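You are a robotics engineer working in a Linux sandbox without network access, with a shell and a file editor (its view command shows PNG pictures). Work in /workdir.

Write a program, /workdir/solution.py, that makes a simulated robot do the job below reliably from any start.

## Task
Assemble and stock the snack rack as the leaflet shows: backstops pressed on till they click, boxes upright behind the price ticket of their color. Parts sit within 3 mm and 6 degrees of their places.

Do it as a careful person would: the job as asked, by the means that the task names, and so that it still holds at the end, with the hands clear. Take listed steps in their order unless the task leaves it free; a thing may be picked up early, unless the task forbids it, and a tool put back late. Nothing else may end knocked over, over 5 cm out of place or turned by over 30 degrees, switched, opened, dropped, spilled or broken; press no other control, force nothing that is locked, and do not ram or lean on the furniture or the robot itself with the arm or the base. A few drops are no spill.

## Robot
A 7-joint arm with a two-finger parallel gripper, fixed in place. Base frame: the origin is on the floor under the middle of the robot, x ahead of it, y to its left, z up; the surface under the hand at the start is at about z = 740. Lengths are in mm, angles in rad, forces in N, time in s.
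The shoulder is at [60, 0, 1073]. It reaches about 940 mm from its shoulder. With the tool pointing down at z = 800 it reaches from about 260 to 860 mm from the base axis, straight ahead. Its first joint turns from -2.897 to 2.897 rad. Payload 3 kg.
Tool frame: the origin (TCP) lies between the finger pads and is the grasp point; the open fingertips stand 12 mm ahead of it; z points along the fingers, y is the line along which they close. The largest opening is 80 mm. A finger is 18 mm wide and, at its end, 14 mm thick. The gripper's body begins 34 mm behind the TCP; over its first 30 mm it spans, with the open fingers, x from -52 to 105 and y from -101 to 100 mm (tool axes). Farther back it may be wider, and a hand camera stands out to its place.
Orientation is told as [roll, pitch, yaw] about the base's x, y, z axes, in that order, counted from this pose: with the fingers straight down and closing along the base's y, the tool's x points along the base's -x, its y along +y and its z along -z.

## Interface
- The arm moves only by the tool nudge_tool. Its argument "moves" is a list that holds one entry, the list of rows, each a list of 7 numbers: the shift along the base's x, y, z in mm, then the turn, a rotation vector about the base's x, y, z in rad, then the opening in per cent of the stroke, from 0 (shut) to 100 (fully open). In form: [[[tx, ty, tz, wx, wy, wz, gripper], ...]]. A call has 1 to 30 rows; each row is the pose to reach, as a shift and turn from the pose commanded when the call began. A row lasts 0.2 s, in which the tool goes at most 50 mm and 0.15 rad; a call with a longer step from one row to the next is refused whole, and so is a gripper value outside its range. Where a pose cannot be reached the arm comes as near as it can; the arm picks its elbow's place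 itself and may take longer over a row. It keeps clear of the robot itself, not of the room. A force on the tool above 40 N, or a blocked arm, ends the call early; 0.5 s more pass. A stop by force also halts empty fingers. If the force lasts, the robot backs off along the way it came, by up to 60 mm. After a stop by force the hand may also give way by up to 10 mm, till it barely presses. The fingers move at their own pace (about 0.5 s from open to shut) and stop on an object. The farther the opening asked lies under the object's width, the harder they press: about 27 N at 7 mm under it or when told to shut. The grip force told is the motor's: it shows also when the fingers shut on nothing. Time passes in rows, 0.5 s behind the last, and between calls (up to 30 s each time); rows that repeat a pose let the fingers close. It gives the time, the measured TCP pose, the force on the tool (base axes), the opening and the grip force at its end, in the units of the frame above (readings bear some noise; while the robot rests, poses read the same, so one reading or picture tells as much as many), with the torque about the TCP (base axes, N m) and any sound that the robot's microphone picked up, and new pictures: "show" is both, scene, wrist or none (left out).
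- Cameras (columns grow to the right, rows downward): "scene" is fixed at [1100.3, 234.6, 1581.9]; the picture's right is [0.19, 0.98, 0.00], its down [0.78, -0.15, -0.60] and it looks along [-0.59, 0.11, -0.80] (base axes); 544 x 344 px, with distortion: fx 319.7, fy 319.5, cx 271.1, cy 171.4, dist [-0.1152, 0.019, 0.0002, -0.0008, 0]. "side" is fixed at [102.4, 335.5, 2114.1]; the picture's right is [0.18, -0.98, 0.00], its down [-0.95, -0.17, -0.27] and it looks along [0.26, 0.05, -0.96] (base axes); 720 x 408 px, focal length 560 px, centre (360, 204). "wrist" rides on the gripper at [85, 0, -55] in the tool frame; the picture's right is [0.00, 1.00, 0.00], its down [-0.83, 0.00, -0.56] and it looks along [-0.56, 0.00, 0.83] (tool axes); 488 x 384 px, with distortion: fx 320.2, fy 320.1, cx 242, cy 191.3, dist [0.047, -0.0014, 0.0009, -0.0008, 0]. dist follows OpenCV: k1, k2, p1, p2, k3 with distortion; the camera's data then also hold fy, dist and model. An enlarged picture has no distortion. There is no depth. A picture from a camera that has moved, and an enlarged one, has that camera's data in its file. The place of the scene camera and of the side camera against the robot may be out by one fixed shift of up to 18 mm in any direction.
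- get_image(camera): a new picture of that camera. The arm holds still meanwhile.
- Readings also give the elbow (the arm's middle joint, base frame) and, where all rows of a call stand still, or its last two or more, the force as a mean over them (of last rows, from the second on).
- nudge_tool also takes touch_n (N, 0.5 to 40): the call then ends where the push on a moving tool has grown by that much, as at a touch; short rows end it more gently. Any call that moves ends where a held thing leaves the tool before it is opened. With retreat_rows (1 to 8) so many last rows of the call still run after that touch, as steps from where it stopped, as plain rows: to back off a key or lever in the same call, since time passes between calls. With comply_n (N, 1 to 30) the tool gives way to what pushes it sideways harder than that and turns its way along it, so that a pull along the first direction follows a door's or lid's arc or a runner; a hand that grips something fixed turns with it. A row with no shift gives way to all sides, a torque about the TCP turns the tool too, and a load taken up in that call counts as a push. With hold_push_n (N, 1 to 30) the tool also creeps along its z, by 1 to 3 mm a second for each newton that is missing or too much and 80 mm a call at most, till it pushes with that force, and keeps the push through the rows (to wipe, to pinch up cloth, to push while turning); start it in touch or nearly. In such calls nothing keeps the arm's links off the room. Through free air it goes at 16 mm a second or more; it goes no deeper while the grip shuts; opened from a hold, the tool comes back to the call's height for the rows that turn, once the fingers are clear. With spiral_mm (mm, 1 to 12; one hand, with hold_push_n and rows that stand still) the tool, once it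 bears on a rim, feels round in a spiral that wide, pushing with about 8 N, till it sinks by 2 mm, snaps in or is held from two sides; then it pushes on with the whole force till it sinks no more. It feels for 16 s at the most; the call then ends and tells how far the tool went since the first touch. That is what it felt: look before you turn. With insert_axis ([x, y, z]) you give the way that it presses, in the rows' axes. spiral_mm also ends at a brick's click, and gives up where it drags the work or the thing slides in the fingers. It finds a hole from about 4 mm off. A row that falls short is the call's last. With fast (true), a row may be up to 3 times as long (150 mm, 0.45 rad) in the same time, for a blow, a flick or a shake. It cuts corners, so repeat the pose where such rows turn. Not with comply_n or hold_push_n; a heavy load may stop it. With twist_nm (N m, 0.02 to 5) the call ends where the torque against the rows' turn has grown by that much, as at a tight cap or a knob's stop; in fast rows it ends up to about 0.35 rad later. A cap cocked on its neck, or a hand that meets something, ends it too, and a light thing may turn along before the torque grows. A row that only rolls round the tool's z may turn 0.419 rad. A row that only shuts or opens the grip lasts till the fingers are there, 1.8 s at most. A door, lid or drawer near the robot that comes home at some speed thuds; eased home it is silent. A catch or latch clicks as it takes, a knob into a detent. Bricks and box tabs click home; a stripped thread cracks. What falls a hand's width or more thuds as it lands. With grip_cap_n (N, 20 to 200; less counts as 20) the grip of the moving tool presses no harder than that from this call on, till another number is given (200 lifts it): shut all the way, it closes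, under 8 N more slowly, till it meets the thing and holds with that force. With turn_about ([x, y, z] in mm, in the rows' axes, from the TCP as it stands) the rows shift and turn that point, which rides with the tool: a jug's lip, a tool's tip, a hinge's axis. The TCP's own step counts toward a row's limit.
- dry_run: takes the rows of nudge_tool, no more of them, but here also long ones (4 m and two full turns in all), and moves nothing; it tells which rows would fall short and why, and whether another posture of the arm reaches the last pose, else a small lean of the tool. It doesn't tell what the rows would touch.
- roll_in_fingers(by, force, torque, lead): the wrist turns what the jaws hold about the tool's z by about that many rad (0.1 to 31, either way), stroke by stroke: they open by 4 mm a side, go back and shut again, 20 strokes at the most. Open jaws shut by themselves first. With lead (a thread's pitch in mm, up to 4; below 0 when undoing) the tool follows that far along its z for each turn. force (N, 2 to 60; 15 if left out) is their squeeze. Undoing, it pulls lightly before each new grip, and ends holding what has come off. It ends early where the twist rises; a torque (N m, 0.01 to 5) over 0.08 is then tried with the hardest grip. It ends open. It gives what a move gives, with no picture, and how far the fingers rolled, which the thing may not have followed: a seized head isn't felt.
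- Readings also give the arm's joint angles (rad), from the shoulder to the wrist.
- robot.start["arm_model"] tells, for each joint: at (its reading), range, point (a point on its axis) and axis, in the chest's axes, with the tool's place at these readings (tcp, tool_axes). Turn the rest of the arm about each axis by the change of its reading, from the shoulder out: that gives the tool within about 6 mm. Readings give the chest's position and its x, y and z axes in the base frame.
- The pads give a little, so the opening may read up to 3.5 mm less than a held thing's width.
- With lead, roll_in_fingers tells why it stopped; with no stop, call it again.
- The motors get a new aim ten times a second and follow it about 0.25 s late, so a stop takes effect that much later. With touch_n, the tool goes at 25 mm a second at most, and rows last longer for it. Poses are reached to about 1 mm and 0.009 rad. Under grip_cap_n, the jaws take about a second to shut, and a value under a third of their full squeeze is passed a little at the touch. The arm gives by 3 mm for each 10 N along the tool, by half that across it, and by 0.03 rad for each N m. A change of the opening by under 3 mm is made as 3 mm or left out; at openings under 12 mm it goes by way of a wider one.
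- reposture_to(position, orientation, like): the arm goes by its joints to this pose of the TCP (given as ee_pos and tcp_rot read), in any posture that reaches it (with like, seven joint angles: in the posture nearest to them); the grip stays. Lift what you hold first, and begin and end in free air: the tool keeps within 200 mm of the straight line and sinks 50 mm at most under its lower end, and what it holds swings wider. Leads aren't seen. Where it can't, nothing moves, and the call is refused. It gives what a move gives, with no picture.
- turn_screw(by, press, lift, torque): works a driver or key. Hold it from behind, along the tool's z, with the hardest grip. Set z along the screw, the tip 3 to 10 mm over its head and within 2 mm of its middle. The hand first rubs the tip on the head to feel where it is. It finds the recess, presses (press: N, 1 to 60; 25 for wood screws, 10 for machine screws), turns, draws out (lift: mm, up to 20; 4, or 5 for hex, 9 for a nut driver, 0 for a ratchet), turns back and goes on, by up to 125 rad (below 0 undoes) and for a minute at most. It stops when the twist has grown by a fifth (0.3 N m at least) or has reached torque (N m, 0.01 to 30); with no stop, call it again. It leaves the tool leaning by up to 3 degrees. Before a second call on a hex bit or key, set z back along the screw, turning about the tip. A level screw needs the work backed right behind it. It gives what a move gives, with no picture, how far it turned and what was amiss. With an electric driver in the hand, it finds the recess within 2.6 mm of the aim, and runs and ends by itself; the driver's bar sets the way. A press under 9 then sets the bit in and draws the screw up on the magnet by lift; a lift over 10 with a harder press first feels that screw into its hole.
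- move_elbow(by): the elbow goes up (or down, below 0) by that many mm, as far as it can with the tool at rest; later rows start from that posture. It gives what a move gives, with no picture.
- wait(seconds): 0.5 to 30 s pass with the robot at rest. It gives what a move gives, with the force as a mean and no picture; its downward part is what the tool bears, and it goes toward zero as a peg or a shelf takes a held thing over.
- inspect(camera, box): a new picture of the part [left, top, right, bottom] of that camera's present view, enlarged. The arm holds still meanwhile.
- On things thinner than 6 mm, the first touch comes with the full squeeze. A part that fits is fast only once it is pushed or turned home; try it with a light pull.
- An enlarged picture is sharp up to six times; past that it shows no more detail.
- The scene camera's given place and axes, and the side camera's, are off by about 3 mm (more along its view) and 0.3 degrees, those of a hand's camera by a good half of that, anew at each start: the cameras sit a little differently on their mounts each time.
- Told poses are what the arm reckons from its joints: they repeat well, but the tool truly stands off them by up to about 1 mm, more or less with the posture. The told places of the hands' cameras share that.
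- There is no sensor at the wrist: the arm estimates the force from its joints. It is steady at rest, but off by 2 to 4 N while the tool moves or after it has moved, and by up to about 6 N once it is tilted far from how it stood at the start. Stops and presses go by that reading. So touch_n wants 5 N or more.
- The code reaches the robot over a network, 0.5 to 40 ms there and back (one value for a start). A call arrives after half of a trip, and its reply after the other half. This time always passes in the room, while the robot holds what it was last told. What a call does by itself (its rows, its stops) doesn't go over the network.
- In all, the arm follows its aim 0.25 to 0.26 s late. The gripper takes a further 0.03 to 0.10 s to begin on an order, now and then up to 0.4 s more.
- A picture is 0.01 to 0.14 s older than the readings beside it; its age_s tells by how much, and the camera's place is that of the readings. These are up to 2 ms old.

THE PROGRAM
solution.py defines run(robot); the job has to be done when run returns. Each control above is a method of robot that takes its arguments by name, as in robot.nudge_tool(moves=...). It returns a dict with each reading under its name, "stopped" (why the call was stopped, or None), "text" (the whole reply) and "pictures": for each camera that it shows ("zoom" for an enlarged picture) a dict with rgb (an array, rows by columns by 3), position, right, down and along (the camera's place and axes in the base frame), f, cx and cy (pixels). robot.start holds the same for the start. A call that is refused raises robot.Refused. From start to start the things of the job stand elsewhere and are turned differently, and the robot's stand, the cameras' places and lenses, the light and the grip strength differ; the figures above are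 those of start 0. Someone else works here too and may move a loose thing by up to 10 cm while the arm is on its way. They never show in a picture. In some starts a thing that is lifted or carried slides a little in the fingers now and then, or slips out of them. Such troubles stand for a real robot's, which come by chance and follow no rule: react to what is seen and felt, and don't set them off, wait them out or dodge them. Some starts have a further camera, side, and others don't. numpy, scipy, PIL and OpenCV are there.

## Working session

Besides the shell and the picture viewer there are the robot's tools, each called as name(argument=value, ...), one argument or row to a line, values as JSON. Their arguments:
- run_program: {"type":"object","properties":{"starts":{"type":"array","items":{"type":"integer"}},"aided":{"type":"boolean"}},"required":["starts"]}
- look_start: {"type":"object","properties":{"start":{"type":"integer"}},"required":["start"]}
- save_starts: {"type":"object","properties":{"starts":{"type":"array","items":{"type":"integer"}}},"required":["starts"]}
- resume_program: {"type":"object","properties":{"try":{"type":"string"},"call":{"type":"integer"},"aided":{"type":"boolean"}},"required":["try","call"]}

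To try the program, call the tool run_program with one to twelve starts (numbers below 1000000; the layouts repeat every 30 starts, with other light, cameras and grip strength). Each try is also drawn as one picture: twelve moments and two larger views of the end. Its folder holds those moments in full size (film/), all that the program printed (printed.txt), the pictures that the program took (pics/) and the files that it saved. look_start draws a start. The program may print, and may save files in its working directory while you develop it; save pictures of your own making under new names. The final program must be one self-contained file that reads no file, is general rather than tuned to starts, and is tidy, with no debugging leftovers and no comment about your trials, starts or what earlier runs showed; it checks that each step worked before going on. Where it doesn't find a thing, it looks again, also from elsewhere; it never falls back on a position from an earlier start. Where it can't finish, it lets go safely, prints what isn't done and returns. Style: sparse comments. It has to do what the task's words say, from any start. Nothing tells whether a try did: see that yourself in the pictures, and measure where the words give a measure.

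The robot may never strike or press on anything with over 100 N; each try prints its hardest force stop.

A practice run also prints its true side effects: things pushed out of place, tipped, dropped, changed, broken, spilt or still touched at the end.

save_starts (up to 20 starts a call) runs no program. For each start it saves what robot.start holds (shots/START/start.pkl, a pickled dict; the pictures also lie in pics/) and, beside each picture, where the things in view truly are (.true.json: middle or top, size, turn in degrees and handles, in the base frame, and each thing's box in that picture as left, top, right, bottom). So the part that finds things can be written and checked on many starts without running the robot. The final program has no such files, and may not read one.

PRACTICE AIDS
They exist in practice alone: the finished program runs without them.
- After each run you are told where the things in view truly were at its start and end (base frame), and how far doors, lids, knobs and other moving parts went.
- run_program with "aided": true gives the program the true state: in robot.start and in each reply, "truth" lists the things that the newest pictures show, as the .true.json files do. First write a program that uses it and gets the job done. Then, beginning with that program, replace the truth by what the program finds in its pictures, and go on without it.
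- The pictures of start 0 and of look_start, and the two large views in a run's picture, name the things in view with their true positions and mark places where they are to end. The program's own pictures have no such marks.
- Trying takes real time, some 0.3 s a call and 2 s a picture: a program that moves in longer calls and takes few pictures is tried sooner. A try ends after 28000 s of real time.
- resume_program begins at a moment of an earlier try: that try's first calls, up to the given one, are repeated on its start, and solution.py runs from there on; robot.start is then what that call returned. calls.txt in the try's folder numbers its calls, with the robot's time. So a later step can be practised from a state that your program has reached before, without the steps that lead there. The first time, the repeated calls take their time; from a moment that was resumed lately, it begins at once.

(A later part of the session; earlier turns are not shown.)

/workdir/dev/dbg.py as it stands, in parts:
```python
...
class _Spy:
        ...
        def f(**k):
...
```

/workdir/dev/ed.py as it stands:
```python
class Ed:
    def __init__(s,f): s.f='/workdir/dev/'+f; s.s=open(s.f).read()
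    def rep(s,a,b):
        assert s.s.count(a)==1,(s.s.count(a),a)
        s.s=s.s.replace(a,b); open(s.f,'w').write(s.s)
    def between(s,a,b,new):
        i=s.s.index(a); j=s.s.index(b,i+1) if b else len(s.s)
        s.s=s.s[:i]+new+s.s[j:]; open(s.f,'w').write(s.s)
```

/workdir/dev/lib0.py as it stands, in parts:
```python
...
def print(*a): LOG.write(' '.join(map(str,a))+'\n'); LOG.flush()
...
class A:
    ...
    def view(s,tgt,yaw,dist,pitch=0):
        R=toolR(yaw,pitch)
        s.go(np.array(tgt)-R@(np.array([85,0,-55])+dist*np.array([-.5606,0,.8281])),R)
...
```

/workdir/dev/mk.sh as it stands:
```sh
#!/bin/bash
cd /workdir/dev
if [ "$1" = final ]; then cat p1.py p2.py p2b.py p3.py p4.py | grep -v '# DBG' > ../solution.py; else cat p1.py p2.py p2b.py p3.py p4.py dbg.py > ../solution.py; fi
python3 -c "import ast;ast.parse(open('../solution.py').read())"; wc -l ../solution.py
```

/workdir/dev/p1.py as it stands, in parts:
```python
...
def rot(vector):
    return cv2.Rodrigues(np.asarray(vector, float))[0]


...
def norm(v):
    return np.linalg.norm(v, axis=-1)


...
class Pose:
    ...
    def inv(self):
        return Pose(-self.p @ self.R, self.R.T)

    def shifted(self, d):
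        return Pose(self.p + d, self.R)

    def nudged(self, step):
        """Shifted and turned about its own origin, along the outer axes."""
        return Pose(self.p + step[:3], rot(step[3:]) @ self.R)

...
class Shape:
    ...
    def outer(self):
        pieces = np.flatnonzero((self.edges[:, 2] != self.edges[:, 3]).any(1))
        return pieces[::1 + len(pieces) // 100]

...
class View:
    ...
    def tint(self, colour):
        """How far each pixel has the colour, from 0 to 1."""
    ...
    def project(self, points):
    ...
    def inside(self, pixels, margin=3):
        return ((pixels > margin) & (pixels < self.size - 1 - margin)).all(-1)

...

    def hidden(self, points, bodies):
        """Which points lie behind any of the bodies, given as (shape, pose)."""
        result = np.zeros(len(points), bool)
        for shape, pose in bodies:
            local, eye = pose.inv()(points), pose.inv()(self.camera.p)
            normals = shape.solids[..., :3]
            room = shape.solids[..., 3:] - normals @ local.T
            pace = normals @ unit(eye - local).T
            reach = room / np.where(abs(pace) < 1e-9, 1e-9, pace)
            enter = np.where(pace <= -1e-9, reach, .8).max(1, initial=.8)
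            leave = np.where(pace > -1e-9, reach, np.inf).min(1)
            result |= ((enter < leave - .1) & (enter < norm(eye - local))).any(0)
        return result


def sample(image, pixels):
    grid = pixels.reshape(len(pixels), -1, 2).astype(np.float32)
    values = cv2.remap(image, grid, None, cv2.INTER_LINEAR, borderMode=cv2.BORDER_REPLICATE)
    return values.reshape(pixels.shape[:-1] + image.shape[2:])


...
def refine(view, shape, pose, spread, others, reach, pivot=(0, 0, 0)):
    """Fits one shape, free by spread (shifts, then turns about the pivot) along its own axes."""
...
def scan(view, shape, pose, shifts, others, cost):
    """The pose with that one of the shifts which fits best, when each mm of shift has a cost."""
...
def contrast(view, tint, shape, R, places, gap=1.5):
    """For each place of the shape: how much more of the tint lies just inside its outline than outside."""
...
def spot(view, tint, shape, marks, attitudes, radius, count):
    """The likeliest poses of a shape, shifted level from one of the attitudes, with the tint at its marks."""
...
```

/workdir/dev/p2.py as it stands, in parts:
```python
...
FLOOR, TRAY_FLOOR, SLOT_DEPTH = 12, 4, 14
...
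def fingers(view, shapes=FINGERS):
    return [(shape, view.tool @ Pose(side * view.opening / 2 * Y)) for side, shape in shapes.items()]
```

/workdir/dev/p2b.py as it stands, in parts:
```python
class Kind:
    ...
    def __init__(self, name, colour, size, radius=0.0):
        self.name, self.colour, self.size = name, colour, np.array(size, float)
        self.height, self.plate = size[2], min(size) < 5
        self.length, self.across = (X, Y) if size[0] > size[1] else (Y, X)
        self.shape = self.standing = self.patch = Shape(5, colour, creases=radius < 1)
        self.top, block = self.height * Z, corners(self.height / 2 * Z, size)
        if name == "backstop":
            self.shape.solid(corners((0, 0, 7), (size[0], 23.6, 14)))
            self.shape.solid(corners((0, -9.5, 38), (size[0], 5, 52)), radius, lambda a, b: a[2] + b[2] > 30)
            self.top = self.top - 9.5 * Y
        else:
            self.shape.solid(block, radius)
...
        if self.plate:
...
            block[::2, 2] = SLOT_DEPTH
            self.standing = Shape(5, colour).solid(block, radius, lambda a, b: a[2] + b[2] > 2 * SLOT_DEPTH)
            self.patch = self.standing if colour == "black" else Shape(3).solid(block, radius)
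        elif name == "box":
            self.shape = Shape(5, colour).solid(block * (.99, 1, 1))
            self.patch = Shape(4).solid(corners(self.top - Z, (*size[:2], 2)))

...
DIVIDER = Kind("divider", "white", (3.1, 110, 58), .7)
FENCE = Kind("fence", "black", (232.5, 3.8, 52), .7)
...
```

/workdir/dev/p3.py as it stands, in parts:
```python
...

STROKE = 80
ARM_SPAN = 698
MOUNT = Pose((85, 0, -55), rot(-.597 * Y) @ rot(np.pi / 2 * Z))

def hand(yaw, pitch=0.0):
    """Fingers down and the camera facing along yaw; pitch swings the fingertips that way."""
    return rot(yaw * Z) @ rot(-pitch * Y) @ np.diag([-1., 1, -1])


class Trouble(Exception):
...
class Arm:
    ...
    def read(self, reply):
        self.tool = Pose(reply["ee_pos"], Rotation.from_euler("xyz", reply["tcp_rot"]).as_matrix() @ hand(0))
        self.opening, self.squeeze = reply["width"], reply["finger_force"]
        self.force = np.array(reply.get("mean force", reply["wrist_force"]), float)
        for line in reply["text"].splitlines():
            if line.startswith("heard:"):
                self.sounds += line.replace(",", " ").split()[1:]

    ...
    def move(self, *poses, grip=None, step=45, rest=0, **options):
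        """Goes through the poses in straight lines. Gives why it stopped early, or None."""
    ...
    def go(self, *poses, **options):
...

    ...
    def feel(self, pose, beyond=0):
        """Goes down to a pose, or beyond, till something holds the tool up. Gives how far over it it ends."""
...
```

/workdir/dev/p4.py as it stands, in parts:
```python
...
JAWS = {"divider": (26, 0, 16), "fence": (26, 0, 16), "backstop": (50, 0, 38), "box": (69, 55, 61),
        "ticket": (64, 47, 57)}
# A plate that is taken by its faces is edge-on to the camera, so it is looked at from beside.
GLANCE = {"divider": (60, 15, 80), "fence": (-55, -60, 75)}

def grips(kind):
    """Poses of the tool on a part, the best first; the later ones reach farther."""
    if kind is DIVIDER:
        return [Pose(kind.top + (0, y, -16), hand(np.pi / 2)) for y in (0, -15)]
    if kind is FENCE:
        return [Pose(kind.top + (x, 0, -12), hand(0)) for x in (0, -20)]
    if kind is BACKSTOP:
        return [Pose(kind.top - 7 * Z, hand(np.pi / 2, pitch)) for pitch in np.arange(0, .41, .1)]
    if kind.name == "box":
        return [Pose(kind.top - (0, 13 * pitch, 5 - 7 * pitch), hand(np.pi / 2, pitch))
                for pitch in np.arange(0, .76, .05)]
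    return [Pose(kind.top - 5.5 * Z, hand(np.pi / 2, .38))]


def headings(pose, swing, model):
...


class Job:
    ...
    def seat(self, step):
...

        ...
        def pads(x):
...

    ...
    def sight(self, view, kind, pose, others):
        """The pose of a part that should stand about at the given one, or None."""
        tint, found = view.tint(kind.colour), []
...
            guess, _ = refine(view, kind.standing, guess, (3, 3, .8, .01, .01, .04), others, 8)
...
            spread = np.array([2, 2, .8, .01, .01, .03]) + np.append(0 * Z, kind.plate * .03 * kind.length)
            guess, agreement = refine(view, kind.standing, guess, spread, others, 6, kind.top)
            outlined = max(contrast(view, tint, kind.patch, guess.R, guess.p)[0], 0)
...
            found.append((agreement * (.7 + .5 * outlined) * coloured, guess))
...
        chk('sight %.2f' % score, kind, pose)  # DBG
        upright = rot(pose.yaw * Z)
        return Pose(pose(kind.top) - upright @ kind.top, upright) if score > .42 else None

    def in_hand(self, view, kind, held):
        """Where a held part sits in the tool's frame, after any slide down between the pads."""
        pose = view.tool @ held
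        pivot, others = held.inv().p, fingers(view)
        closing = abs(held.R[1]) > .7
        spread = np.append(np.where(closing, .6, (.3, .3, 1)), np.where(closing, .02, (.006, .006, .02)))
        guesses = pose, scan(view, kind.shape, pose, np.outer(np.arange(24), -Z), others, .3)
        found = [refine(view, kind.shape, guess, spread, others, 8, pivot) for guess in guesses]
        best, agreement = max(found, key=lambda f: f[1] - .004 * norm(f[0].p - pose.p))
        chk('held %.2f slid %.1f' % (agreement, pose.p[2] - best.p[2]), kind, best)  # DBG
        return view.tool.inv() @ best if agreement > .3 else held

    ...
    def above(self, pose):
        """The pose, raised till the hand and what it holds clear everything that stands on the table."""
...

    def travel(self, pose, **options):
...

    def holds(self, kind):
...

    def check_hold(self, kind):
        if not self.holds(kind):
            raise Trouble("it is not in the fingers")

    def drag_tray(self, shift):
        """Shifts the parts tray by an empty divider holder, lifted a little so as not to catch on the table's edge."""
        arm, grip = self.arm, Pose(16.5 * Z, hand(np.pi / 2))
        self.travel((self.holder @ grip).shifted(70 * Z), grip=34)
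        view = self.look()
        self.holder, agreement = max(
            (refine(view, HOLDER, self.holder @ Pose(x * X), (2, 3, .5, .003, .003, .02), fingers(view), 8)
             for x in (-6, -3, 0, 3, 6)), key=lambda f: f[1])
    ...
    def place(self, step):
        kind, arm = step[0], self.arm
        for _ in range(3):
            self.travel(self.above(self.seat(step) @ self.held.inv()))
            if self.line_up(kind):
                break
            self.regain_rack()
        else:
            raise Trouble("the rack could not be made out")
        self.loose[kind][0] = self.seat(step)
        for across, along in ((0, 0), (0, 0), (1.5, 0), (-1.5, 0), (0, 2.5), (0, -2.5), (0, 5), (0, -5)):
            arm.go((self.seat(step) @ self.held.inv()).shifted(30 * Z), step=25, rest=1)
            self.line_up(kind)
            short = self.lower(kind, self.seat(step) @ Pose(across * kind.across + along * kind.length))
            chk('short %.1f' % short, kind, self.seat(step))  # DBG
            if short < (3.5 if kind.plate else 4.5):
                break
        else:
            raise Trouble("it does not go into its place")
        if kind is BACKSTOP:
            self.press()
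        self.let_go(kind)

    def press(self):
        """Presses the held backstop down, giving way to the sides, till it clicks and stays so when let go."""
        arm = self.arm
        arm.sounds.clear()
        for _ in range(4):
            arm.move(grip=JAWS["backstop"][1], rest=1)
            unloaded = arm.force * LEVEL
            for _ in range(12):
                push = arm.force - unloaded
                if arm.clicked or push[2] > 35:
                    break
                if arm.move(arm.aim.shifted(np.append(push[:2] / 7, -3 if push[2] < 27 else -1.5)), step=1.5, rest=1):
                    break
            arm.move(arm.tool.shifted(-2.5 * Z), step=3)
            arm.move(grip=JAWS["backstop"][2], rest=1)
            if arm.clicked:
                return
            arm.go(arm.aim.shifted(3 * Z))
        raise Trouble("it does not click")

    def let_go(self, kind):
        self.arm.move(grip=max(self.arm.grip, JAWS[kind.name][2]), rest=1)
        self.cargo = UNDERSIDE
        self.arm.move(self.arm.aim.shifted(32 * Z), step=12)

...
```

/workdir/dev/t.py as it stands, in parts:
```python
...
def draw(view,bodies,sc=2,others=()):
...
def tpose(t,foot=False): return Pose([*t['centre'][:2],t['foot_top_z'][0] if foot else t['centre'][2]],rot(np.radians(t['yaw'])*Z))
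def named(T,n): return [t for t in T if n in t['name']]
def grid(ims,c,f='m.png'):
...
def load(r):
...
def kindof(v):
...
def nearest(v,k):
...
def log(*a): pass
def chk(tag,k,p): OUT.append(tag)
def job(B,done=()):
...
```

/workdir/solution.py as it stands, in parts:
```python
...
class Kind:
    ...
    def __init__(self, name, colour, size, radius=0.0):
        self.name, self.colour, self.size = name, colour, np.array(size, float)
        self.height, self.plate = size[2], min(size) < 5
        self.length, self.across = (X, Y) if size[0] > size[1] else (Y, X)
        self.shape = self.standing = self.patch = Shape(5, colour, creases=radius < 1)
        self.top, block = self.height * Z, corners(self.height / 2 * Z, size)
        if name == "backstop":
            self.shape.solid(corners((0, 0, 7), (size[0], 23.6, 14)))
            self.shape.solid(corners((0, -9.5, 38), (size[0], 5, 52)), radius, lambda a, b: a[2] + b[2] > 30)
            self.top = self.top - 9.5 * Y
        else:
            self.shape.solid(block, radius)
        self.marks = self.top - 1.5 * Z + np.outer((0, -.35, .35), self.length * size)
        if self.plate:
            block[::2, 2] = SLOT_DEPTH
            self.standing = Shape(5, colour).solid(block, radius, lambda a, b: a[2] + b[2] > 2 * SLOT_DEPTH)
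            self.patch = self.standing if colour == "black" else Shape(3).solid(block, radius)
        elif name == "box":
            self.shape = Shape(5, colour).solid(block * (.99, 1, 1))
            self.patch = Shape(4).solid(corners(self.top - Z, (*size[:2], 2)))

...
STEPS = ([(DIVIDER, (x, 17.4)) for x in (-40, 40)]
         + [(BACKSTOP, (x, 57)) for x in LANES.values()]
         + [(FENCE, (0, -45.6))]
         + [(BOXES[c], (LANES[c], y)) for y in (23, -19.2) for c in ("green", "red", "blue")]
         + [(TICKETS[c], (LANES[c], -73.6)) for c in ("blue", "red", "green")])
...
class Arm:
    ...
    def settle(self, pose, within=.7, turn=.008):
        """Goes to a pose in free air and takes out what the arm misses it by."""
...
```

```bash
cd /workdir; python3 - <<'E'
import sys; sys.path.insert(0,'dev')
from ed import Ed
e=Ed('p2b.py')
e.rep('''        self.marks = self.top - 1.5 * Z + np.outer((0, -.35, .35), self.length * size)
        if self.plate:
''','''        self.marks = self.face = self.top - 1.5 * Z + np.outer((0, -.35, .35), self.length * size)
        if self.plate:
            self.face = np.array([along * self.length * size + up * Z for along in np.linspace(-.46, .46, 12)
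                                  for up in np.linspace(SLOT_DEPTH + 4, self.height - 4, 4)])
''')
e=Ed('p4.py')
e.between("        tint, found = view.tint(kind.colour), []","        chk('sight",'''        tint, found = view.tint(kind.colour), []
        length, across = pose.R @ kind.length, pose.R @ kind.across
        reach = 12 + round(.12 * kind.size @ kind.length)
        guesses = spot(view, tint, kind.patch, kind.marks, headings(pose, .12, kind), reach, 2)
        for guess in guesses + [scan(view, kind.standing, pose, np.outer(np.arange(-9, 9.1, .5), across), others, .2)]:
            guess, _ = refine(view, kind.standing, guess, (3, 3, .8, .01, .01, .04), others, 8)
            guess = guess.shifted(length * ((pose.p - guess.p) @ length))
            guess = scan(view, kind.standing, guess, np.outer(np.arange(-reach, reach + 1), length), others, .05)
            spread = np.array([2, 2, .8, .01, .01, .03]) + np.append(0 * Z, kind.plate * .03 * kind.length)
            guess, agreement = refine(view, kind.standing, guess, spread, others, 6, kind.top)
            outlined = max(contrast(view, tint, kind.patch, guess.R, guess.p)[0], 0)
            coloured = min(1, view.share(kind.colour, guess(kind.face), others) / (.7 if kind is FENCE else .25))
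            found.append((agreement * (.7 + .5 * outlined) * coloured, guess))
        score, pose = max(found, key=lambda f: f[0] - .06 * norm(f[1].p - pose.p) / reach)
''')
e=Ed('p1.py')
e.rep('''    def hidden(self''','''    def share(self, colour, points, others):
        """How much of the colour those of the points show that are in view."""
        pixels = self.project(points)
        seen = self.inside(pixels) & ~self.hidden(points, others)
        return sample(self.tint(colour), pixels) @ seen / max(seen.sum(), 1)

    def hidden(self''')
E
cat > dev/t2.py <<'E'
exec(open('dev/t.py').read())
R={};rng=np.random.default_rng(0)
for r in sorted(glob.glob(sys.argv[1])):
    if not os.path.exists(r+'/cal.pkl'): continue
    V,B=load(r);j=job(B)
    for i,v in enumerate(V):
        if v.tag.count('sight')!=1 or not v.step.startswith(tuple(sys.argv[2:])): continue
        k=kindof(v);t=nearest(v,k)
        if k is DIVIDER: t=min([tpose(t,1) for t in named(v.truth,'div')],key=lambda t:abs(t.inv()(v.tool.p)[0]-45))
        if t.p[2] not in (744,752) or norm(t.p-v.tool.p)>200: continue
        for n in range(3):
            p=j.sight(v,k,t@Pose().nudged(rng.uniform(-1,1,6)*([25,10,.5,0,0,.02] if k is FENCE and t.p[2]==744 else [5,5,.5,0,0,.03])),fingers(v))
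            e=t.inv()(p.p) if p else np.ones(3)*99
            R.setdefault((k.name,t.p[2]),[]).append([*abs(e),float(OUT[-1].split()[1])])
            if abs(e@k.length)>2.5 or abs(e@k.across)>4: print(r,i+1,k.name,t.p[2],e,OUT[-1])
for k,a in R.items(): print(*k,len(a),np.percentile(a,[0,50,90,100],axis=0).T.ravel())
E
(python3 dev/t2.py 'runs/01[1-3]*' fence div > /tmp/o1 &  python3 dev/t2.py 'runs/013*' back ticket box > /tmp/o2; wait); cat /tmp/o1 /tmp/o2
```

```text
runs/011_start4 17 divider 744.0 [-3.85 -2.96 -0.83] sight 0.53
runs/011_start4 17 divider 744.0 [ -2.64 -11.84   0.21] sight 0.61
runs/011_start4 17 divider 744.0 [ -2.35 -22.08  -0.76] sight 0.59
runs/011_start4 21 divider 752.0 [-1.77  9.8   1.05] sight 0.62
runs/011_start4 21 divider 752.0 [-1.66 -7.81 -0.37] sight 0.63
runs/011_start4 21 divider 752.0 [-2.44 12.3  -0.07] sight 0.63
runs/011_start4 22 divider 752.0 [-2.15 11.45  0.12] sight 0.64
runs/011_start4 22 divider 752.0 [-2.99 14.93 -1.31] sight 0.62
runs/011_start4 22 divider 752.0 [-2.31 12.02 -0.17] sight 0.64
runs/011_start4 26 divider 752.0 [-4.22 15.92  0.02] sight 0.62
runs/011_start4 26 divider 752.0 [-4.38 17.19 -0.15] sight 0.60
runs/011_start4 26 divider 752.0 [-4.07 14.61  0.14] sight 0.63
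runs/011_start4 27 divider 752.0 [-4.64 16.45 -0.6 ] sight 0.61
runs/011_start4 27 divider 752.0 [-4.1  14.57  0.25] sight 0.62
runs/011_start4 27 divider 752.0 [-4.5  16.25 -0.34] sight 0.62
runs/011_start4 31 divider 752.0 [-4.6  17.16  0.06] sight 0.62
runs/011_start4 31 divider 752.0 [-4.77 19.36  0.04] sight 0.60
runs/011_start4 31 divider 752.0 [-4.75 19.64  0.11] sight 0.60
runs/011_start4 32 divider 752.0 [-4.85 18.53 -0.56] sight 0.62
runs/011_start4 32 divider 752.0 [-4.71 18.33 -0.3 ] sight 0.61
runs/011_start4 32 divider 752.0 [-4.06 14.28  0.4 ] sight 0.63
runs/011_start4 36 divider 752.0 [-5.56 17.87 -0.42] sight 0.65
runs/011_start4 36 divider 752.0 [-5.5  17.65 -0.34] sight 0.65
runs/011_start4 36 divider 752.0 [-5.1  17.43  0.42] sight 0.63
runs/011_start9 38 fence 744.0 [-14.45  10.43  -0.34] sight 0.44
runs/012_start3 15 fence 744.0 [-18.64   9.32  -0.55] sight 0.47
runs/012_start3 21 fence 752.0 [-4.12  0.42 -0.4 ] sight 0.56
runs/012_start3 21 fence 752.0 [ -0.94 -15.55  -0.32] sight 0.43
runs/012_start3 28 fence 752.0 [-0.79 -4.71 -0.37] sight 0.43
runs/012_start4 21 fence 752.0 [-2.29 -4.03  0.22] sight 0.53
runs/013_start14 35 fence 744.0 [11.22 11.2  -0.35] sight 0.45
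runs/013_start14 35 fence 744.0 [99. 99. 99.] sight 0.40
runs/013_start14 39 fence 752.0 [99. 99. 99.] sight 0.40
runs/013_start14 39 fence 752.0 [99. 99. 99.] sight 0.40
runs/013_start14 39 fence 752.0 [99. 99. 99.] sight 0.41
runs/013_start14 40 fence 752.0 [-4.21 -0.22  0.55] sight 0.56
runs/013_start14 40 fence 752.0 [-1.43  4.05  0.  ] sight 0.59
runs/013_start14 40 fence 752.0 [-3.82  0.31 -0.22] sight 0.57
runs/013_start19 36 fence 744.0 [-15.66   9.88  -0.19] sight 0.43
runs/013_start19 40 fence 752.0 [ 3.25  0.01 -0.37] sight 0.47
runs/013_start2 36 fence 744.0 [-2.16 -5.45 -0.08] sight 0.48
runs/013_start2 36 fence 744.0 [-19.12   3.83   0.24] sight 0.44
runs/013_start2 40 fence 752.0 [-7.74 -1.96 -0.48] sight 0.44
runs/013_start2 40 fence 752.0 [-4.76  1.16 -0.67] sight 0.53
runs/013_start9 38 fence 744.0 [ -6.82 -14.41  -0.33] sight 0.48
divider 744.0 60 [ 0.02  0.41  0.88  3.85  0.01  0.33  1.58 22.08  0.01  0.29  0.76  1.11  0.53  0.66  0.71  0.75]
divider 752.0 81 [ 0.01  0.72  4.6   5.56  0.    0.42 17.16 19.64  0.01  0.33  0.53  1.31  0.6   0.73  0.77  0.81]
fence 744.0 30 [ 0.11  0.98 15.96 99.    0.02  0.88 10.5  99.    0.01  0.24  0.57 99.    0.4   0.72  0.84  0.86]
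fence 752.0 39 [ 0.03  0.86  5.36 99.    0.01  1.16  6.88 99.    0.    0.37  0.69 99.    0.4   0.56  0.63  0.64]
backstop 744.0 69 [0.01 0.32 0.75 1.17 0.05 0.91 1.62 1.86 0.07 1.14 1.52 1.67 0.59 0.93 0.97 0.99]
backstop 752.0 54 [0.01 0.19 0.41 0.93 0.   0.25 1.38 1.66 0.03 0.65 1.18 1.27 0.91 0.96 0.97 0.98]
box 744.0 93 [0.   0.29 0.72 1.22 0.   0.39 0.91 1.44 0.01 0.43 1.09 1.36 0.86 0.91 0.99 1.03]
box 752.0 90 [0.   0.4  0.92 1.02 0.04 0.53 1.12 1.75 0.01 0.71 1.29 1.73 0.66 0.83 0.94 1.01]
ticket 744.0 42 [0.03 0.5  0.88 1.   0.01 0.38 1.11 1.62 0.04 0.25 0.61 0.79 0.86 0.97 1.01 1.02]
ticket 752.0 39 [0.01 0.27 0.41 0.81 0.44 1.18 1.87 1.95 0.36 0.95 1.29 1.35 0.71 0.91 0.95 0.98]
```

```bash
cd /workdir; python3 - <<'E'
import sys; sys.path.insert(0,'dev')
from ed import Ed
e=Ed('p4.py')
e.rep('''        for guess in guesses + [scan(view, kind.standing, pose, np.outer(np.arange(-9, 9.1, .5), across), others, .2)]:
''','''        guesses.append(scan(view, kind.standing, pose, np.outer(np.arange(-7, 7.1, .5), across), others, .2))
        for guess in guesses + [pose.shifted(d * across) for d in range(-12, 13, 4) if kind is FENCE]:
''')
e.rep('"fence": (-55, -60, 75)','"fence": (-15, -60, 75)')
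e.rep('''        return [Pose(kind.top + (x, 0, -12), hand(0)) for x in (0, -20)]''','''        return [Pose(kind.top + (-44, 0, -12), hand(0))]''')
e.between('''        """Where a held part sits''',"        chk('held",'''        """Where a held part sits in the tool's frame, after any slide or turn between the pads."""
        pose = view.tool @ held
        pivot, others = held.inv().p, fingers(view)
        closing, edge_on = abs(held.R[1]) > .7, kind.name in GLANCE
        spread = np.append(np.where(closing, .6, 1 if edge_on else (.3, .3, 1)),
                           np.where(closing, .02, (.006, .006, .02)))
        guesses = [pose, scan(view, kind.shape, pose, np.outer(np.arange(24), -Z), others, .3)]
        guesses += [view.tool @ Pose(R=rot(turn * Y)) @ held for turn in (-.21, -.14, -.07, .07, .14, .21) if edge_on]
        found = [refine(view, kind.shape, guess, spread, others, 8, pivot) for guess in guesses]
        best, agreement = max(found, key=lambda f: f[1] - .006 * norm(f[0].p - pose.p))
''')
e.rep('''    def press(self):''','''    def stands_proud(self, kind, seat, along=0):
        """Feels with shut fingers how far a plate's top edge lies above where it should."""
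        touch = seat @ Pose(kind.top + along * kind.length + FINGERTIP * Z, grips(kind)[0].R)
        self.arm.go(touch.shifted(18 * Z), step=25)
        self.arm.go(grip=0)
        self.arm.move(touch.shifted(-3 * Z), step=1.5, touch_n=7)
        log('   proud', along, round(self.arm.tool.p[2] - touch.p[2], 1))  # DBG
        proud = self.arm.tool.p[2] - touch.p[2]
        self.arm.go(touch.shifted(18 * Z))
        return proud

    def bed_down(self, kind, seat):
        """A plate with one end on its slot's rim is slid towards its lower end till it drops in."""
        arm = self.arm
        for _ in range(3):
            if self.stands_proud(kind, seat) < 3.5:
                return
            downhill = np.sign(self.stands_proud(kind, seat, -38) - self.stands_proud(kind, seat, 38))
            grasp = (seat @ grips(kind)[0]).shifted(5 * Z)
            arm.go(grasp.shifted(40 * Z), grip=JAWS[kind.name][2], rest=1)
            arm.feel(grasp)
            arm.go(grip=0, rest=1)
            arm.move(arm.aim.shifted(seat.R @ kind.length * 40 * downhill + Z), step=1, touch_n=8)
            self.let_go(kind)
        raise Trouble("it does not sink into its slot")

    def press(self):''')
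e.rep('''            self.press()
        self.let_go(kind)
''','''            self.press()
        self.let_go(kind)
        if kind.name in GLANCE:
            self.bed_down(kind, self.seat(step))
''')
e.rep("self.arm.aim.shifted(32 * Z), step=12)","self.arm.aim.shifted(44 * Z), step=12)")
e=Ed('p3.py'); e.rep("STROKE = 80\n","STROKE = 80\nFINGERTIP = 11\n")
E
cat > /tmp/b.py <<'E'
exec(open('dev/t.py').read())
for r,ns,k,dx in (('011_start4',(9,10,11,12,13,14),DIVIDER,0),('013_start14',(36,37,38),FENCE,-6.3)):
    V,B=load('runs/'+r);j=job(B)
    for n in ns:
        v=V[n-1];h=j.in_hand(v,k,grips(k)[0].shifted(dx*X).inv());p=v.tool@h
        t=min(named(v.truth,k.name),key=lambda t:norm(t['centre']-v.tool.p))
        print(r,n,OUT[-1],(p(k.top/2)-t['centre'])@p.R,'tilt %.1f'%np.degrees(np.arccos(p.R[2,2])),t['tilt'])
E=[]
for r in sorted(glob.glob('runs/013*')):
    V,B=load(r);j=job(B);k=DIVIDER
    for v in V:
        if 'held' in v.tag and v.step.startswith('div'):
            p=v.tool@j.in_hand(v,k,grips(k)[0].inv());t=min(named(v.truth,k.name),key=lambda t:norm(t['centre']-v.tool.p))
            E.append([*((p(k.top/2)-t['centre'])@p.R),np.degrees(p.R[2,1])])
print(len(E),np.mean(E,0),np.std(E,0),abs(np.array(E)).max(0))
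E
(python3 dev/t2.py 'runs/01[1-3]*' fence > /tmp/o1 & python3 /tmp/b.py; wait); cat /tmp/o1
```

```text
011_start4 9 held 0.72 slid -0.5 [ 0.19 -0.43 -0.43] tilt 0.3 0
011_start4 10 held 0.81 slid -0.4 [ 0.58 -0.62 -0.45] tilt 0.7 1
011_start4 11 held 0.74 slid -0.8 [ 0.24 -0.07  0.38] tilt 0.5 1
011_start4 12 held 0.76 slid -0.1 [ 0.92 -1.45 -1.22] tilt 1.0 7
011_start4 13 held 0.76 slid -0.1 [ 0.06 -1.22 -0.91] tilt 0.7 7
011_start4 14 held 0.74 slid -0.1 [ 0.26 -1.49 -1.31] tilt 0.6 8
013_start14 36 held 0.87 slid 0.5 [-0.05  0.03  0.07] tilt 0.4 0
013_start14 37 held 0.83 slid -0.0 [0.1  0.18 0.74] tilt 0.5 0
013_start14 38 held 0.82 slid 2.9 [-0.34 -0.1  -2.04] tilt 1.0 1
39 [ 0.07  0.27 -0.35 -1.04] [0.52 0.63 0.67 1.47] [1.2  2.4  1.89 4.14]
runs/012_start3 21 fence 752.0 [-3.93  0.34 -0.24] sight 0.56
runs/012_start3 22 fence 752.0 [-4.13  0.45 -0.39] sight 0.55
runs/013_start14 39 fence 752.0 [-1.28  4.07 -0.69] sight 0.64
runs/013_start14 39 fence 752.0 [ 3.07  8.01 -0.54] sight 0.46
runs/013_start14 40 fence 752.0 [1.96 7.88 0.32] sight 0.44
runs/013_start19 40 fence 752.0 [ 2.71  3.83 -0.43] sight 0.55
runs/013_start19 40 fence 752.0 [ 5.24  3.95 -0.65] sight 0.52
runs/013_start19 40 fence 752.0 [ 2.41  4.02 -0.75] sight 0.55
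runs/013_start9 42 fence 752.0 [-7.1   0.54 -0.74] sight 0.57
fence 744.0 30 [0.12 0.48 1.17 1.21 0.02 0.73 0.97 1.39 0.02 0.25 0.59 0.79 0.63 0.73 0.84 0.86]
fence 752.0 39 [0.03 0.67 3.25 7.1  0.   0.75 3.97 8.01 0.01 0.42 0.87 1.05 0.42 0.59 0.64 0.65]
```

```bash
cd /workdir; cat > /tmp/b.py <<'E'
exec(open('dev/t.py').read())
ims=[]
for r,ns,k,dx in (('011_start4',(9,11,12),DIVIDER,0),('013_start14',(36,37,38),FENCE,-6.3)):
    V,B=load('runs/'+r);j=job(B)
    for n in ns:
        v=V[n-1];h=j.in_hand(v,k,grips(k)[0].shifted(dx*X).inv());p=v.tool@h
        ims.append(draw(v,[(k.shape,p)],2,fingers(v))[:,390:600])
grid(ims,6)
E
python3 /tmp/b.py
```

```text
(no output)
```

View /workdir/m.png

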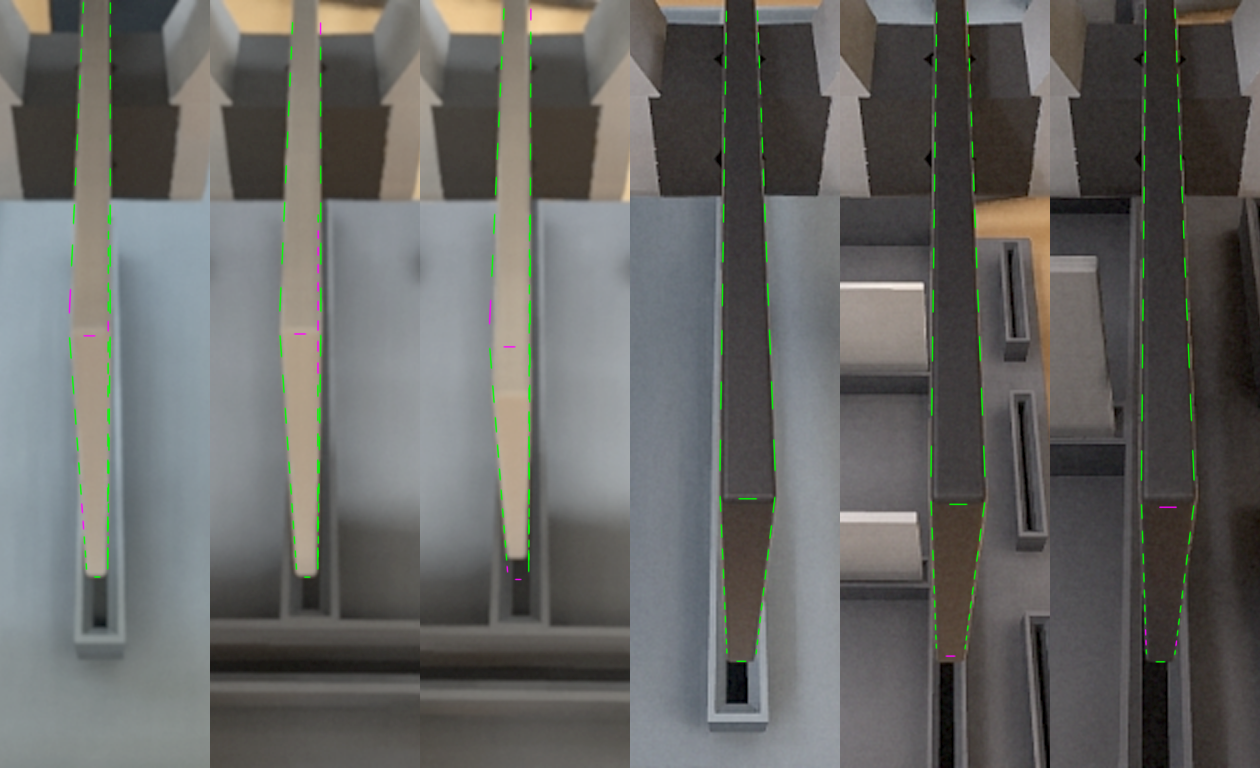

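```bash
cd /workdir; python3 - <<'E'
import sys; sys.path.insert(0,'dev')
from ed import Ed
e=Ed('p4.py')
e.between('''        """Where a held part sits''',"        chk('held",'''        """Where a held part sits in the tool's frame. Of a plate seen edge-on, only a long slide shows."""
        pose = view.tool @ held
        pivot, others = held.inv().p, fingers(view)
        closing = abs(held.R[1]) > .7
        free, least = (.05, 7) if kind.name in GLANCE else (1, 0)
        spread = np.append(np.where(closing, .6, free * np.array([.3, .3, 1])),
                           np.where(closing, free * .02, (.006, .006, .02)))
        guesses = pose, scan(view, kind.shape, pose, np.outer(np.arange(least, 24), -Z), others, .3)
        found = [refine(view, kind.shape, guess, spread, others, 8, pivot) for guess in guesses]
        best, agreement = max(found, key=lambda f: f[1] - .008 * norm(f[0].p - pose.p))
''')
e.rep("if short < (3.5 if kind.plate else 4.5):","if short < (8.5 if kind.plate else 4.5):")
e.rep('''        arm = self.arm
        if self.holds(kind):
            target = self.source @ self.held.inv()
            if norm((target.p - arm.tool.p)[:2]) > 10:
                self.travel(self.above(target))
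            self.lower(kind, self.source)
            self.loose[kind][:1] = [self.source]
        self.let_go(kind)
''','''        if not self.holds(kind):
            return self.let_go(kind)
        target = self.source @ self.held.inv()
        if norm((target.p - self.arm.tool.p)[:2]) > 10:
            self.travel(self.above(target))
        self.lower(kind, self.source)
        self.loose[kind][:1] = [self.source]
        self.let_go(kind)
        self.bed_down(kind, self.source)
''')
e.rep('''        if kind.name in GLANCE:
            self.bed_down(kind, self.seat(step))
''','''        self.bed_down(kind, self.seat(step))
''')
e.rep("            if self.stands_proud(kind, seat) < 3.5:","            if kind.name not in GLANCE or self.stands_proud(kind, seat) < 3.5:")
e.rep('"""A plate with one end','"""A long plate with one end')
E
bash dev/mk.sh; cat > dev/x2.py <<'E'

_lower=Job.lower; _n=[0]
def lower(self,kind,seat):
    _n[0]+=1
    d={1:0,2:7,3:12}.get(_n[0],0)
    if not d: return _lower(self,kind,seat)
    seat=seat@Pose(d*kind.length); t=seat@self.held.inv()
    self.arm.settle(t.shifted(18*Z))
    for _ in range(4): self.arm.move(t,step=3,touch_n=15)
    log('forced',self.arm.tool.p[2]-t.p[2]); return 0
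Job.lower=lower
STEPS[:]=[STEPS[0],STEPS[1],STEPS[5]]
E
cat dev/x2.py >> solution.py
```

```text
1091 ../solution.py
```

run_program(
  starts=[14,3],
  aided=true,
)

```text
start 14: the program ran to its end; ended at 333 s after 228 calls; force stops 5, the hardest at 46 N; side effects: none; picture: runs/014_start14/film.png
truly, at the start (base frame, mm): snack rack base middle [641.0, 377.0, 780.0], turned -48.0 degrees; front fence middle [897.0, 214.0, 770.0], turned -37.0 degrees; lane divider middle [739.0, 171.0, 773.0], turned -37.0 degrees; lane divider middle [783.0, 138.0, 773.0], turned -37.0 degrees; red price ticket middle [876.0, 79.0, 762.0], turned -37.0 degrees; green price ticket middle [913.0, 127.0, 762.0], turned -37.0 degrees; blue price ticket middle [840.0, 31.0, 762.0], turned -37.0 degrees; box of raisins middle [440.0, 639.0, 794.0], turned -44.0 degrees; box of raisins middle [450.0, 519.0, 794.0], turned -44.0 degrees; box of mints middle [505.0, 577.0, 794.0], turned -44.0 degrees; box of mints middle [320.0, 644.0, 794.0], turned -44.0 degrees; box of almonds middle [376.0, 702.0, 794.0], turned -44.0 degrees; box of almonds middle [385.0, 582.0, 794.0], turned -44.0 degrees; backstop middle [263.0, 582.0, 776.0], turned -44.0 degrees; backstop middle [326.0, 520.0, 776.0], turned -44.0 degrees; backstop middle [389.0, 459.0, 776.0], turned -44.0 degrees
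truly, at the end (base frame, mm): snack rack base middle [641.0, 377.0, 780.0], turned -48.0 degrees; front fence middle [898.0, 213.0, 770.0], turned -37.0 degrees; lane divider middle [627.0, 420.0, 781.0], turned -48.0 degrees; lane divider middle [682.0, 360.0, 781.0], turned -48.0 degrees; red price ticket middle [877.0, 78.0, 762.0], turned -37.0 degrees; green price ticket middle [914.0, 126.0, 762.0], turned -37.0 degrees; blue price ticket middle [841.0, 30.0, 762.0], turned -37.0 degrees; box of raisins middle [440.0, 639.0, 794.0], turned -44.0 degrees; box of raisins middle [450.0, 519.0, 794.0], turned -44.0 degrees; box of mints middle [505.0, 577.0, 794.0], turned -44.0 degrees; box of mints middle [320.0, 644.0, 794.0], turned -44.0 degrees; box of almonds middle [376.0, 702.0, 794.0], turned -44.0 degrees; box of almonds middle [385.0, 582.0, 794.0], turned -44.0 degrees; backstop middle [263.0, 582.0, 776.0], turned -44.0 degrees; backstop middle [326.0, 520.0, 776.0], turned -44.0 degrees; backstop middle [389.0, 459.0, 776.0], turned -44.0 degrees
could not fit the black fence: stopped in row 1: the force on the tool passed its limit at 46 N (the readings are from after the stop)
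not done: black fence at x = 0, y = -45.6

start 3: the program ran to its end; ended at 301 s after 207 calls; force stops 5, the hardest at 48 N; side effects: none; picture: runs/014_start3/film.png
truly, at the start (base frame, mm): snack rack base middle [431.0, 380.0, 780.0], turned -51.0 degrees; front fence middle [728.0, 242.0, 770.0], turned -45.0 degrees; lane divider middle [566.0, 220.0, 773.0], turned -45.0 degrees; lane divider middle [605.0, 182.0, 773.0], turned -45.0 degrees; red price ticket middle [690.0, 111.0, 762.0], turned -45.0 degrees; green price ticket middle [732.0, 154.0, 762.0], turned -45.0 degrees; blue price ticket middle [648.0, 69.0, 762.0], turned -45.0 degrees; box of raisins middle [281.0, 680.0, 794.0], turned -42.0 degrees; box of raisins middle [295.0, 560.0, 794.0], turned -42.0 degrees; box of mints middle [348.0, 620.0, 794.0], turned -42.0 degrees; box of mints middle [161.0, 680.0, 794.0], turned -42.0 degrees; box of almonds middle [214.0, 740.0, 794.0], turned -42.0 degrees; box of almonds middle [228.0, 620.0, 794.0], turned -42.0 degrees; backstop middle [106.0, 616.0, 776.0], turned -42.0 degrees; backstop middle [171.0, 557.0, 776.0], turned -42.0 degrees; backstop middle [237.0, 498.0, 776.0], turned -42.0 degrees
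truly, at the end (base frame, mm): snack rack base middle [431.0, 380.0, 780.0], turned -51.0 degrees; front fence middle [728.0, 241.0, 770.0], turned -44.0 degrees; lane divider middle [420.0, 422.0, 781.0], turned -51.0 degrees; lane divider middle [471.0, 360.0, 781.0], turned -51.0 degrees; red price ticket middle [692.0, 110.0, 762.0], turned -44.0 degrees; green price ticket middle [733.0, 153.0, 762.0], turned -44.0 degrees; blue price ticket middle [650.0, 66.0, 762.0], turned -44.0 degrees; box of raisins middle [281.0, 680.0, 794.0], turned -42.0 degrees; box of raisins middle [295.0, 560.0, 794.0], turned -42.0 degrees; box of mints middle [348.0, 620.0, 794.0], turned -42.0 degrees; box of mints middle [161.0, 680.0, 794.0], turned -42.0 degrees; box of almonds middle [214.0, 740.0, 794.0], turned -42.0 degrees; box of almonds middle [228.0, 620.0, 794.0], turned -42.0 degrees; backstop middle [106.0, 616.0, 776.0], turned -42.0 degrees; backstop middle [171.0, 557.0, 776.0], turned -42.0 degrees; backstop middle [237.0, 498.0, 776.0], turned -42.0 degrees
could not fit the black fence: stopped in row 1: the force on the tool passed its limit at 44 N (the readings are from after the stop)
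not done: black fence at x = 0, y = -45.6
```

```bash
cd /workdir; for r in runs/014*; do echo $r; grep -E "STEP|proud|forced|AGAIN|short|held|sight" $r/log.txt | sed 's/  */ /g' | cut -c1-75; done
```

```text
runs/014_start14
STEP divider white (-40, 17.4)
 sight 0.68 divider err [-0.2 0.6 -0.1] yaw -0.1 tilt 0.7/0
 held 0.88 slid 0.0 divider err [-0. 0.6 -0. ] yaw 0.0 tilt 0.4/0
 held 0.83 slid -0.0 divider err [-0.4 1. -0.5] yaw 0.3 tilt 0.1/0
 held 0.89 slid 0.0 divider err [-0.9 -0.2 -0.1] yaw 0.3 tilt 0.2/0
 short 0.6 divider err [-0.3 -0.3 -0.5] yaw 0.1 tilt 0.0/0
 proud 0 1.8
 sight 0.77 divider err [-0.5 1. -0.7] yaw -0.4 tilt 0.3/0
STEP divider white (40, 17.4)
 sight 0.63 divider err [0.5 0.6 0. ] yaw -0.1 tilt 0.5/0
 held 0.86 slid 0.0 divider err [-0.3 0.3 0.2] yaw -0.0 tilt 0.4/0
 held 0.88 slid 0.0 divider err [-0.8 0.4 -0.4] yaw 0.2 tilt 0.2/0
 held 0.88 slid 0.0 divider err [-1.1 0.4 -0.3] yaw 0.2 tilt 0.2/0
forced 7.563776149627984
 short 0.0 divider err [-0.2 -9.1 -7.7] yaw 0.1 tilt 0.0/8
 proud 0 9.8
 proud -38 4.3
 proud 38 15.3
 proud 0 2.1
 sight 0.73 divider err [ 0.6 0.2 -0.5] yaw -0.2 tilt 0.2/0
STEP fence black (0, -45.6)
 sight 0.78 fence err [-0.5 0.1 1. ] yaw -0.6 tilt 0.4/0
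 sight 0.79 fence err [-0.8 -0.3 0.7] yaw -0.4 tilt 0.1/0
 held 0.80 slid -0.0 fence err [-0.5 -0.9 1. ] yaw 0.2 tilt 0.2/0
 held 0.74 slid -0.0 fence err [-1.1 0.2 0.3] yaw 0.0 tilt 0.3/0
 held 0.73 slid -0.0 fence err [-0.6 -0.8 1.1] yaw -0.1 tilt 0.3/0
 proud 0 0.7
AGAIN do stopped in row 1: the force on the tool passed its limit at 45 N (
STEP fence black (0, -45.6)
 sight 0.77 fence err [ 0.1 -0.4 0.5] yaw -0.3 tilt 0.1/0
 held 0.83 slid -0.0 fence err [-0.8 -0.1 0.7] yaw -0.1 tilt 0.3/0
 held 0.76 slid 0.0 fence err [-0.7 -0.2 1. ] yaw -0.7 tilt 0.1/0
 held 0.76 slid 0.0 fence err [-0.2 -0.6 -0.1] yaw 0.1 tilt 0.1/0
 proud 0 0.8
AGAIN do stopped in row 1: the force on the tool passed its limit at 45 N (
STEP fence black (0, -45.6)
 sight 0.78 fence err [-1. -0.4 0.3] yaw -0.1 tilt 0.1/0
 held 0.77 slid -0.0 fence err [-0.9 0.3 0. ] yaw -0.0 tilt 0.3/0
 held 0.75 slid -0.0 fence err [-0.5 -0.7 0.5] yaw -0.3 tilt 0.3/0
 held 0.73 slid -0.0 fence err [-0.8 0. 0.5] yaw 0.1 tilt 0.2/0
 short 30.6 fence err [ -0.5 -0. -30.3] yaw 0.1 tilt 0.0/0
 held 0.72 slid -0.0 fence err [-0.7 -0.1 0.1] yaw 0.1 tilt 0.1/0
 proud 0 1.2
AGAIN do stopped in row 1: the force on the tool passed its limit at 43 N (
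STEP fence black (0, -45.6)
 sight 0.77 fence err [ 0.4 -0.1 0. ] yaw -0.3 tilt 0.1/0
 held 0.81 slid 0.0 fence err [ 0.1 -0. 0.2] yaw 0.3 tilt 0.2/0
 held 0.78 slid 0.0 fence err [-0.3 0.5 0.6] yaw 0.1 tilt 0.4/0
 held 0.71 slid 0.0 fence err [-0.3 -0.3 0.3] yaw -0.1 tilt 0.2/0
 proud 0 1.4
AGAIN do stopped in row 1: the force on the tool passed its limit at 42 N (
STEP fence black (0, -45.6)
 sight 0.77 fence err [ 0.5 -0.4 -0.3] yaw -0.3 tilt 0.1/0
 held 0.87 slid -0.0 fence err [ 0.1 -0.1 -0.6] yaw -0.2 tilt 0.2/0
 held 0.84 slid 0.0 fence err [-0.1 -0.9 -0.6] yaw -0.6 tilt 0.2/0
 held 0.71 slid 0.0 fence err [-0.5 -0.8 -0.6] yaw 0.2 tilt 0.2/0
 proud 0 1.7
AGAIN do stopped in row 1: the force on the tool passed its limit at 46 N (
runs/014_start3
STEP divider white (-40, 17.4)
 sight 0.70 divider err [ 0.7 0.4 -0.4] yaw 0.2 tilt 0.4/0
 held 0.82 slid 0.0 divider err [ 0.7 0.6 -0.6] yaw 0.2 tilt 0.1/0
 held 0.83 slid -0.0 divider err [ 0.7 0.4 -0.8] yaw 0.4 tilt 0.3/0
 held 0.87 slid -0.0 divider err [ 1.1 0.7 -0.4] yaw 0.3 tilt 0.2/0
 short 0.1 divider err [ 1. 0.5 -0.4] yaw 0.0 tilt 0.0/0
 proud 0 2.0
 sight 0.74 divider err [ 0.7 0.9 -0.6] yaw -0.1 tilt 0.7/0
STEP divider white (40, 17.4)
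 sight 0.64 divider err [ 1.1 0. -0.1] yaw 0.2 tilt 0.3/0
 held 0.79 slid -0.0 divider err [ 0.8 1.1 -0.3] yaw 0.1 tilt 0.1/0
 held 0.81 slid 0.0 divider err [ 1.4 1.2 -0.3] yaw -0.5 tilt 0.3/0
 held 0.85 slid -0.0 divider err [ 1.1 1. -0.1] yaw -0.2 tilt 0.2/0
forced 7.032871988642
 short 0.0 divider err [ 1. -7.8 -7.4] yaw 0.1 tilt 0.0/8
 proud 0 9.8
 proud -38 4.4
 proud 38 15.3
 proud 0 2.0
 sight 0.73 divider err [ 0.5 0.3 -0.4] yaw -0.2 tilt 0.1/0
STEP fence black (0, -45.6)
 sight 0.77 fence err [ 1.3 -0.3 0.3] yaw 0.0 tilt 0.2/0
 held 0.88 slid -0.0 fence err [ 1.2 -1.2 -0.4] yaw 0.0 tilt 0.3/0
 held 0.83 slid -0.0 fence err [ 1.4 -0.3 -0.4] yaw -0.8 tilt 0.3/0
 held 0.79 slid 0.0 fence err [ 0.9 -0.5 0.3] yaw -0.9 tilt 0.6/0
 proud 0 1.4
AGAIN do stopped in row 1: the force on the tool passed its limit at 48 N (
STEP fence black (0, -45.6)
 sight 0.87 fence err [ 0.8 -0.8 0.4] yaw 0.3 tilt 0.1/0
 held 0.88 slid -0.0 fence err [ 0.8 -0.4 1. ] yaw 0.2 tilt 0.3/0
 held 0.83 slid 0.0 fence err [ 0.9 -0.4 0.2] yaw -0.7 tilt 0.5/0
 held 0.76 slid 0.0 fence err [0.8 0.1 0.7] yaw -0.8 tilt 0.1/0
 proud 0 1.4
AGAIN do stopped in row 1: the force on the tool passed its limit at 47 N (
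STEP fence black (0, -45.6)
 sight 0.88 fence err [ 0.9 -0.4 0.6] yaw -0.4 tilt 0.2/0
 held 0.87 slid 0.0 fence err [ 1.2 -0.2 0.7] yaw -0.5 tilt 0.1/0
 held 0.78 slid 0.0 fence err [ 0.3 -0.3 -0. ] yaw -0.1 tilt 0.4/0
 held 0.78 slid 0.0 fence err [ 0.3 -0.1 0.5] yaw -0.1 tilt 0.2/0
 proud 0 1.0
AGAIN do stopped in row 1: the force on the tool passed its limit at 46 N (
STEP fence black (0, -45.6)
 sight 0.86 fence err [ 1.1 -1.5 0.7] yaw -0.3 tilt 0.3/0
 held 0.87 slid 0.0 fence err [ 1.2 -0.1 0.2] yaw -0.4 tilt 0.2/0
 held 0.81 slid 0.0 fence err [0.8 0.3 0.4] yaw 0.2 tilt 0.4/0
 held 0.73 slid 0.0 fence err [ 1.5 -0.4 0.3] yaw 0.0 tilt 0.3/0
 short 30.4 fence err [ 1.3 0.5 -30.2] yaw 0.1 tilt 0.0/0
 held 0.74 slid 0.0 fence err [0.8 0. 0.1] yaw -0.0 tilt 0.0/0
 proud 0 1.1
AGAIN do stopped in row 1: the force on the tool passed its limit at 48 N (
STEP fence black (0, -45.6)
 sight 0.88 fence err [ 0.7 -0.8 0.9] yaw -0.1 tilt 0.2/0
 held 0.87 slid -0.0 fence err [ 0.8 -1.5 1.1] yaw -0.2 tilt 0.2/0
 held 0.79 slid 0.0 fence err [-0.1 -0.3 0.6] yaw 0.1 tilt 0.2/0
 held 0.78 slid 0.0 fence err [ 1.3 -0.3 0.2] yaw -0.1 tilt 0.5/0
 proud 0 0.8
AGAIN do stopped in row 1: the force on the tool passed its limit at 44 N (
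```

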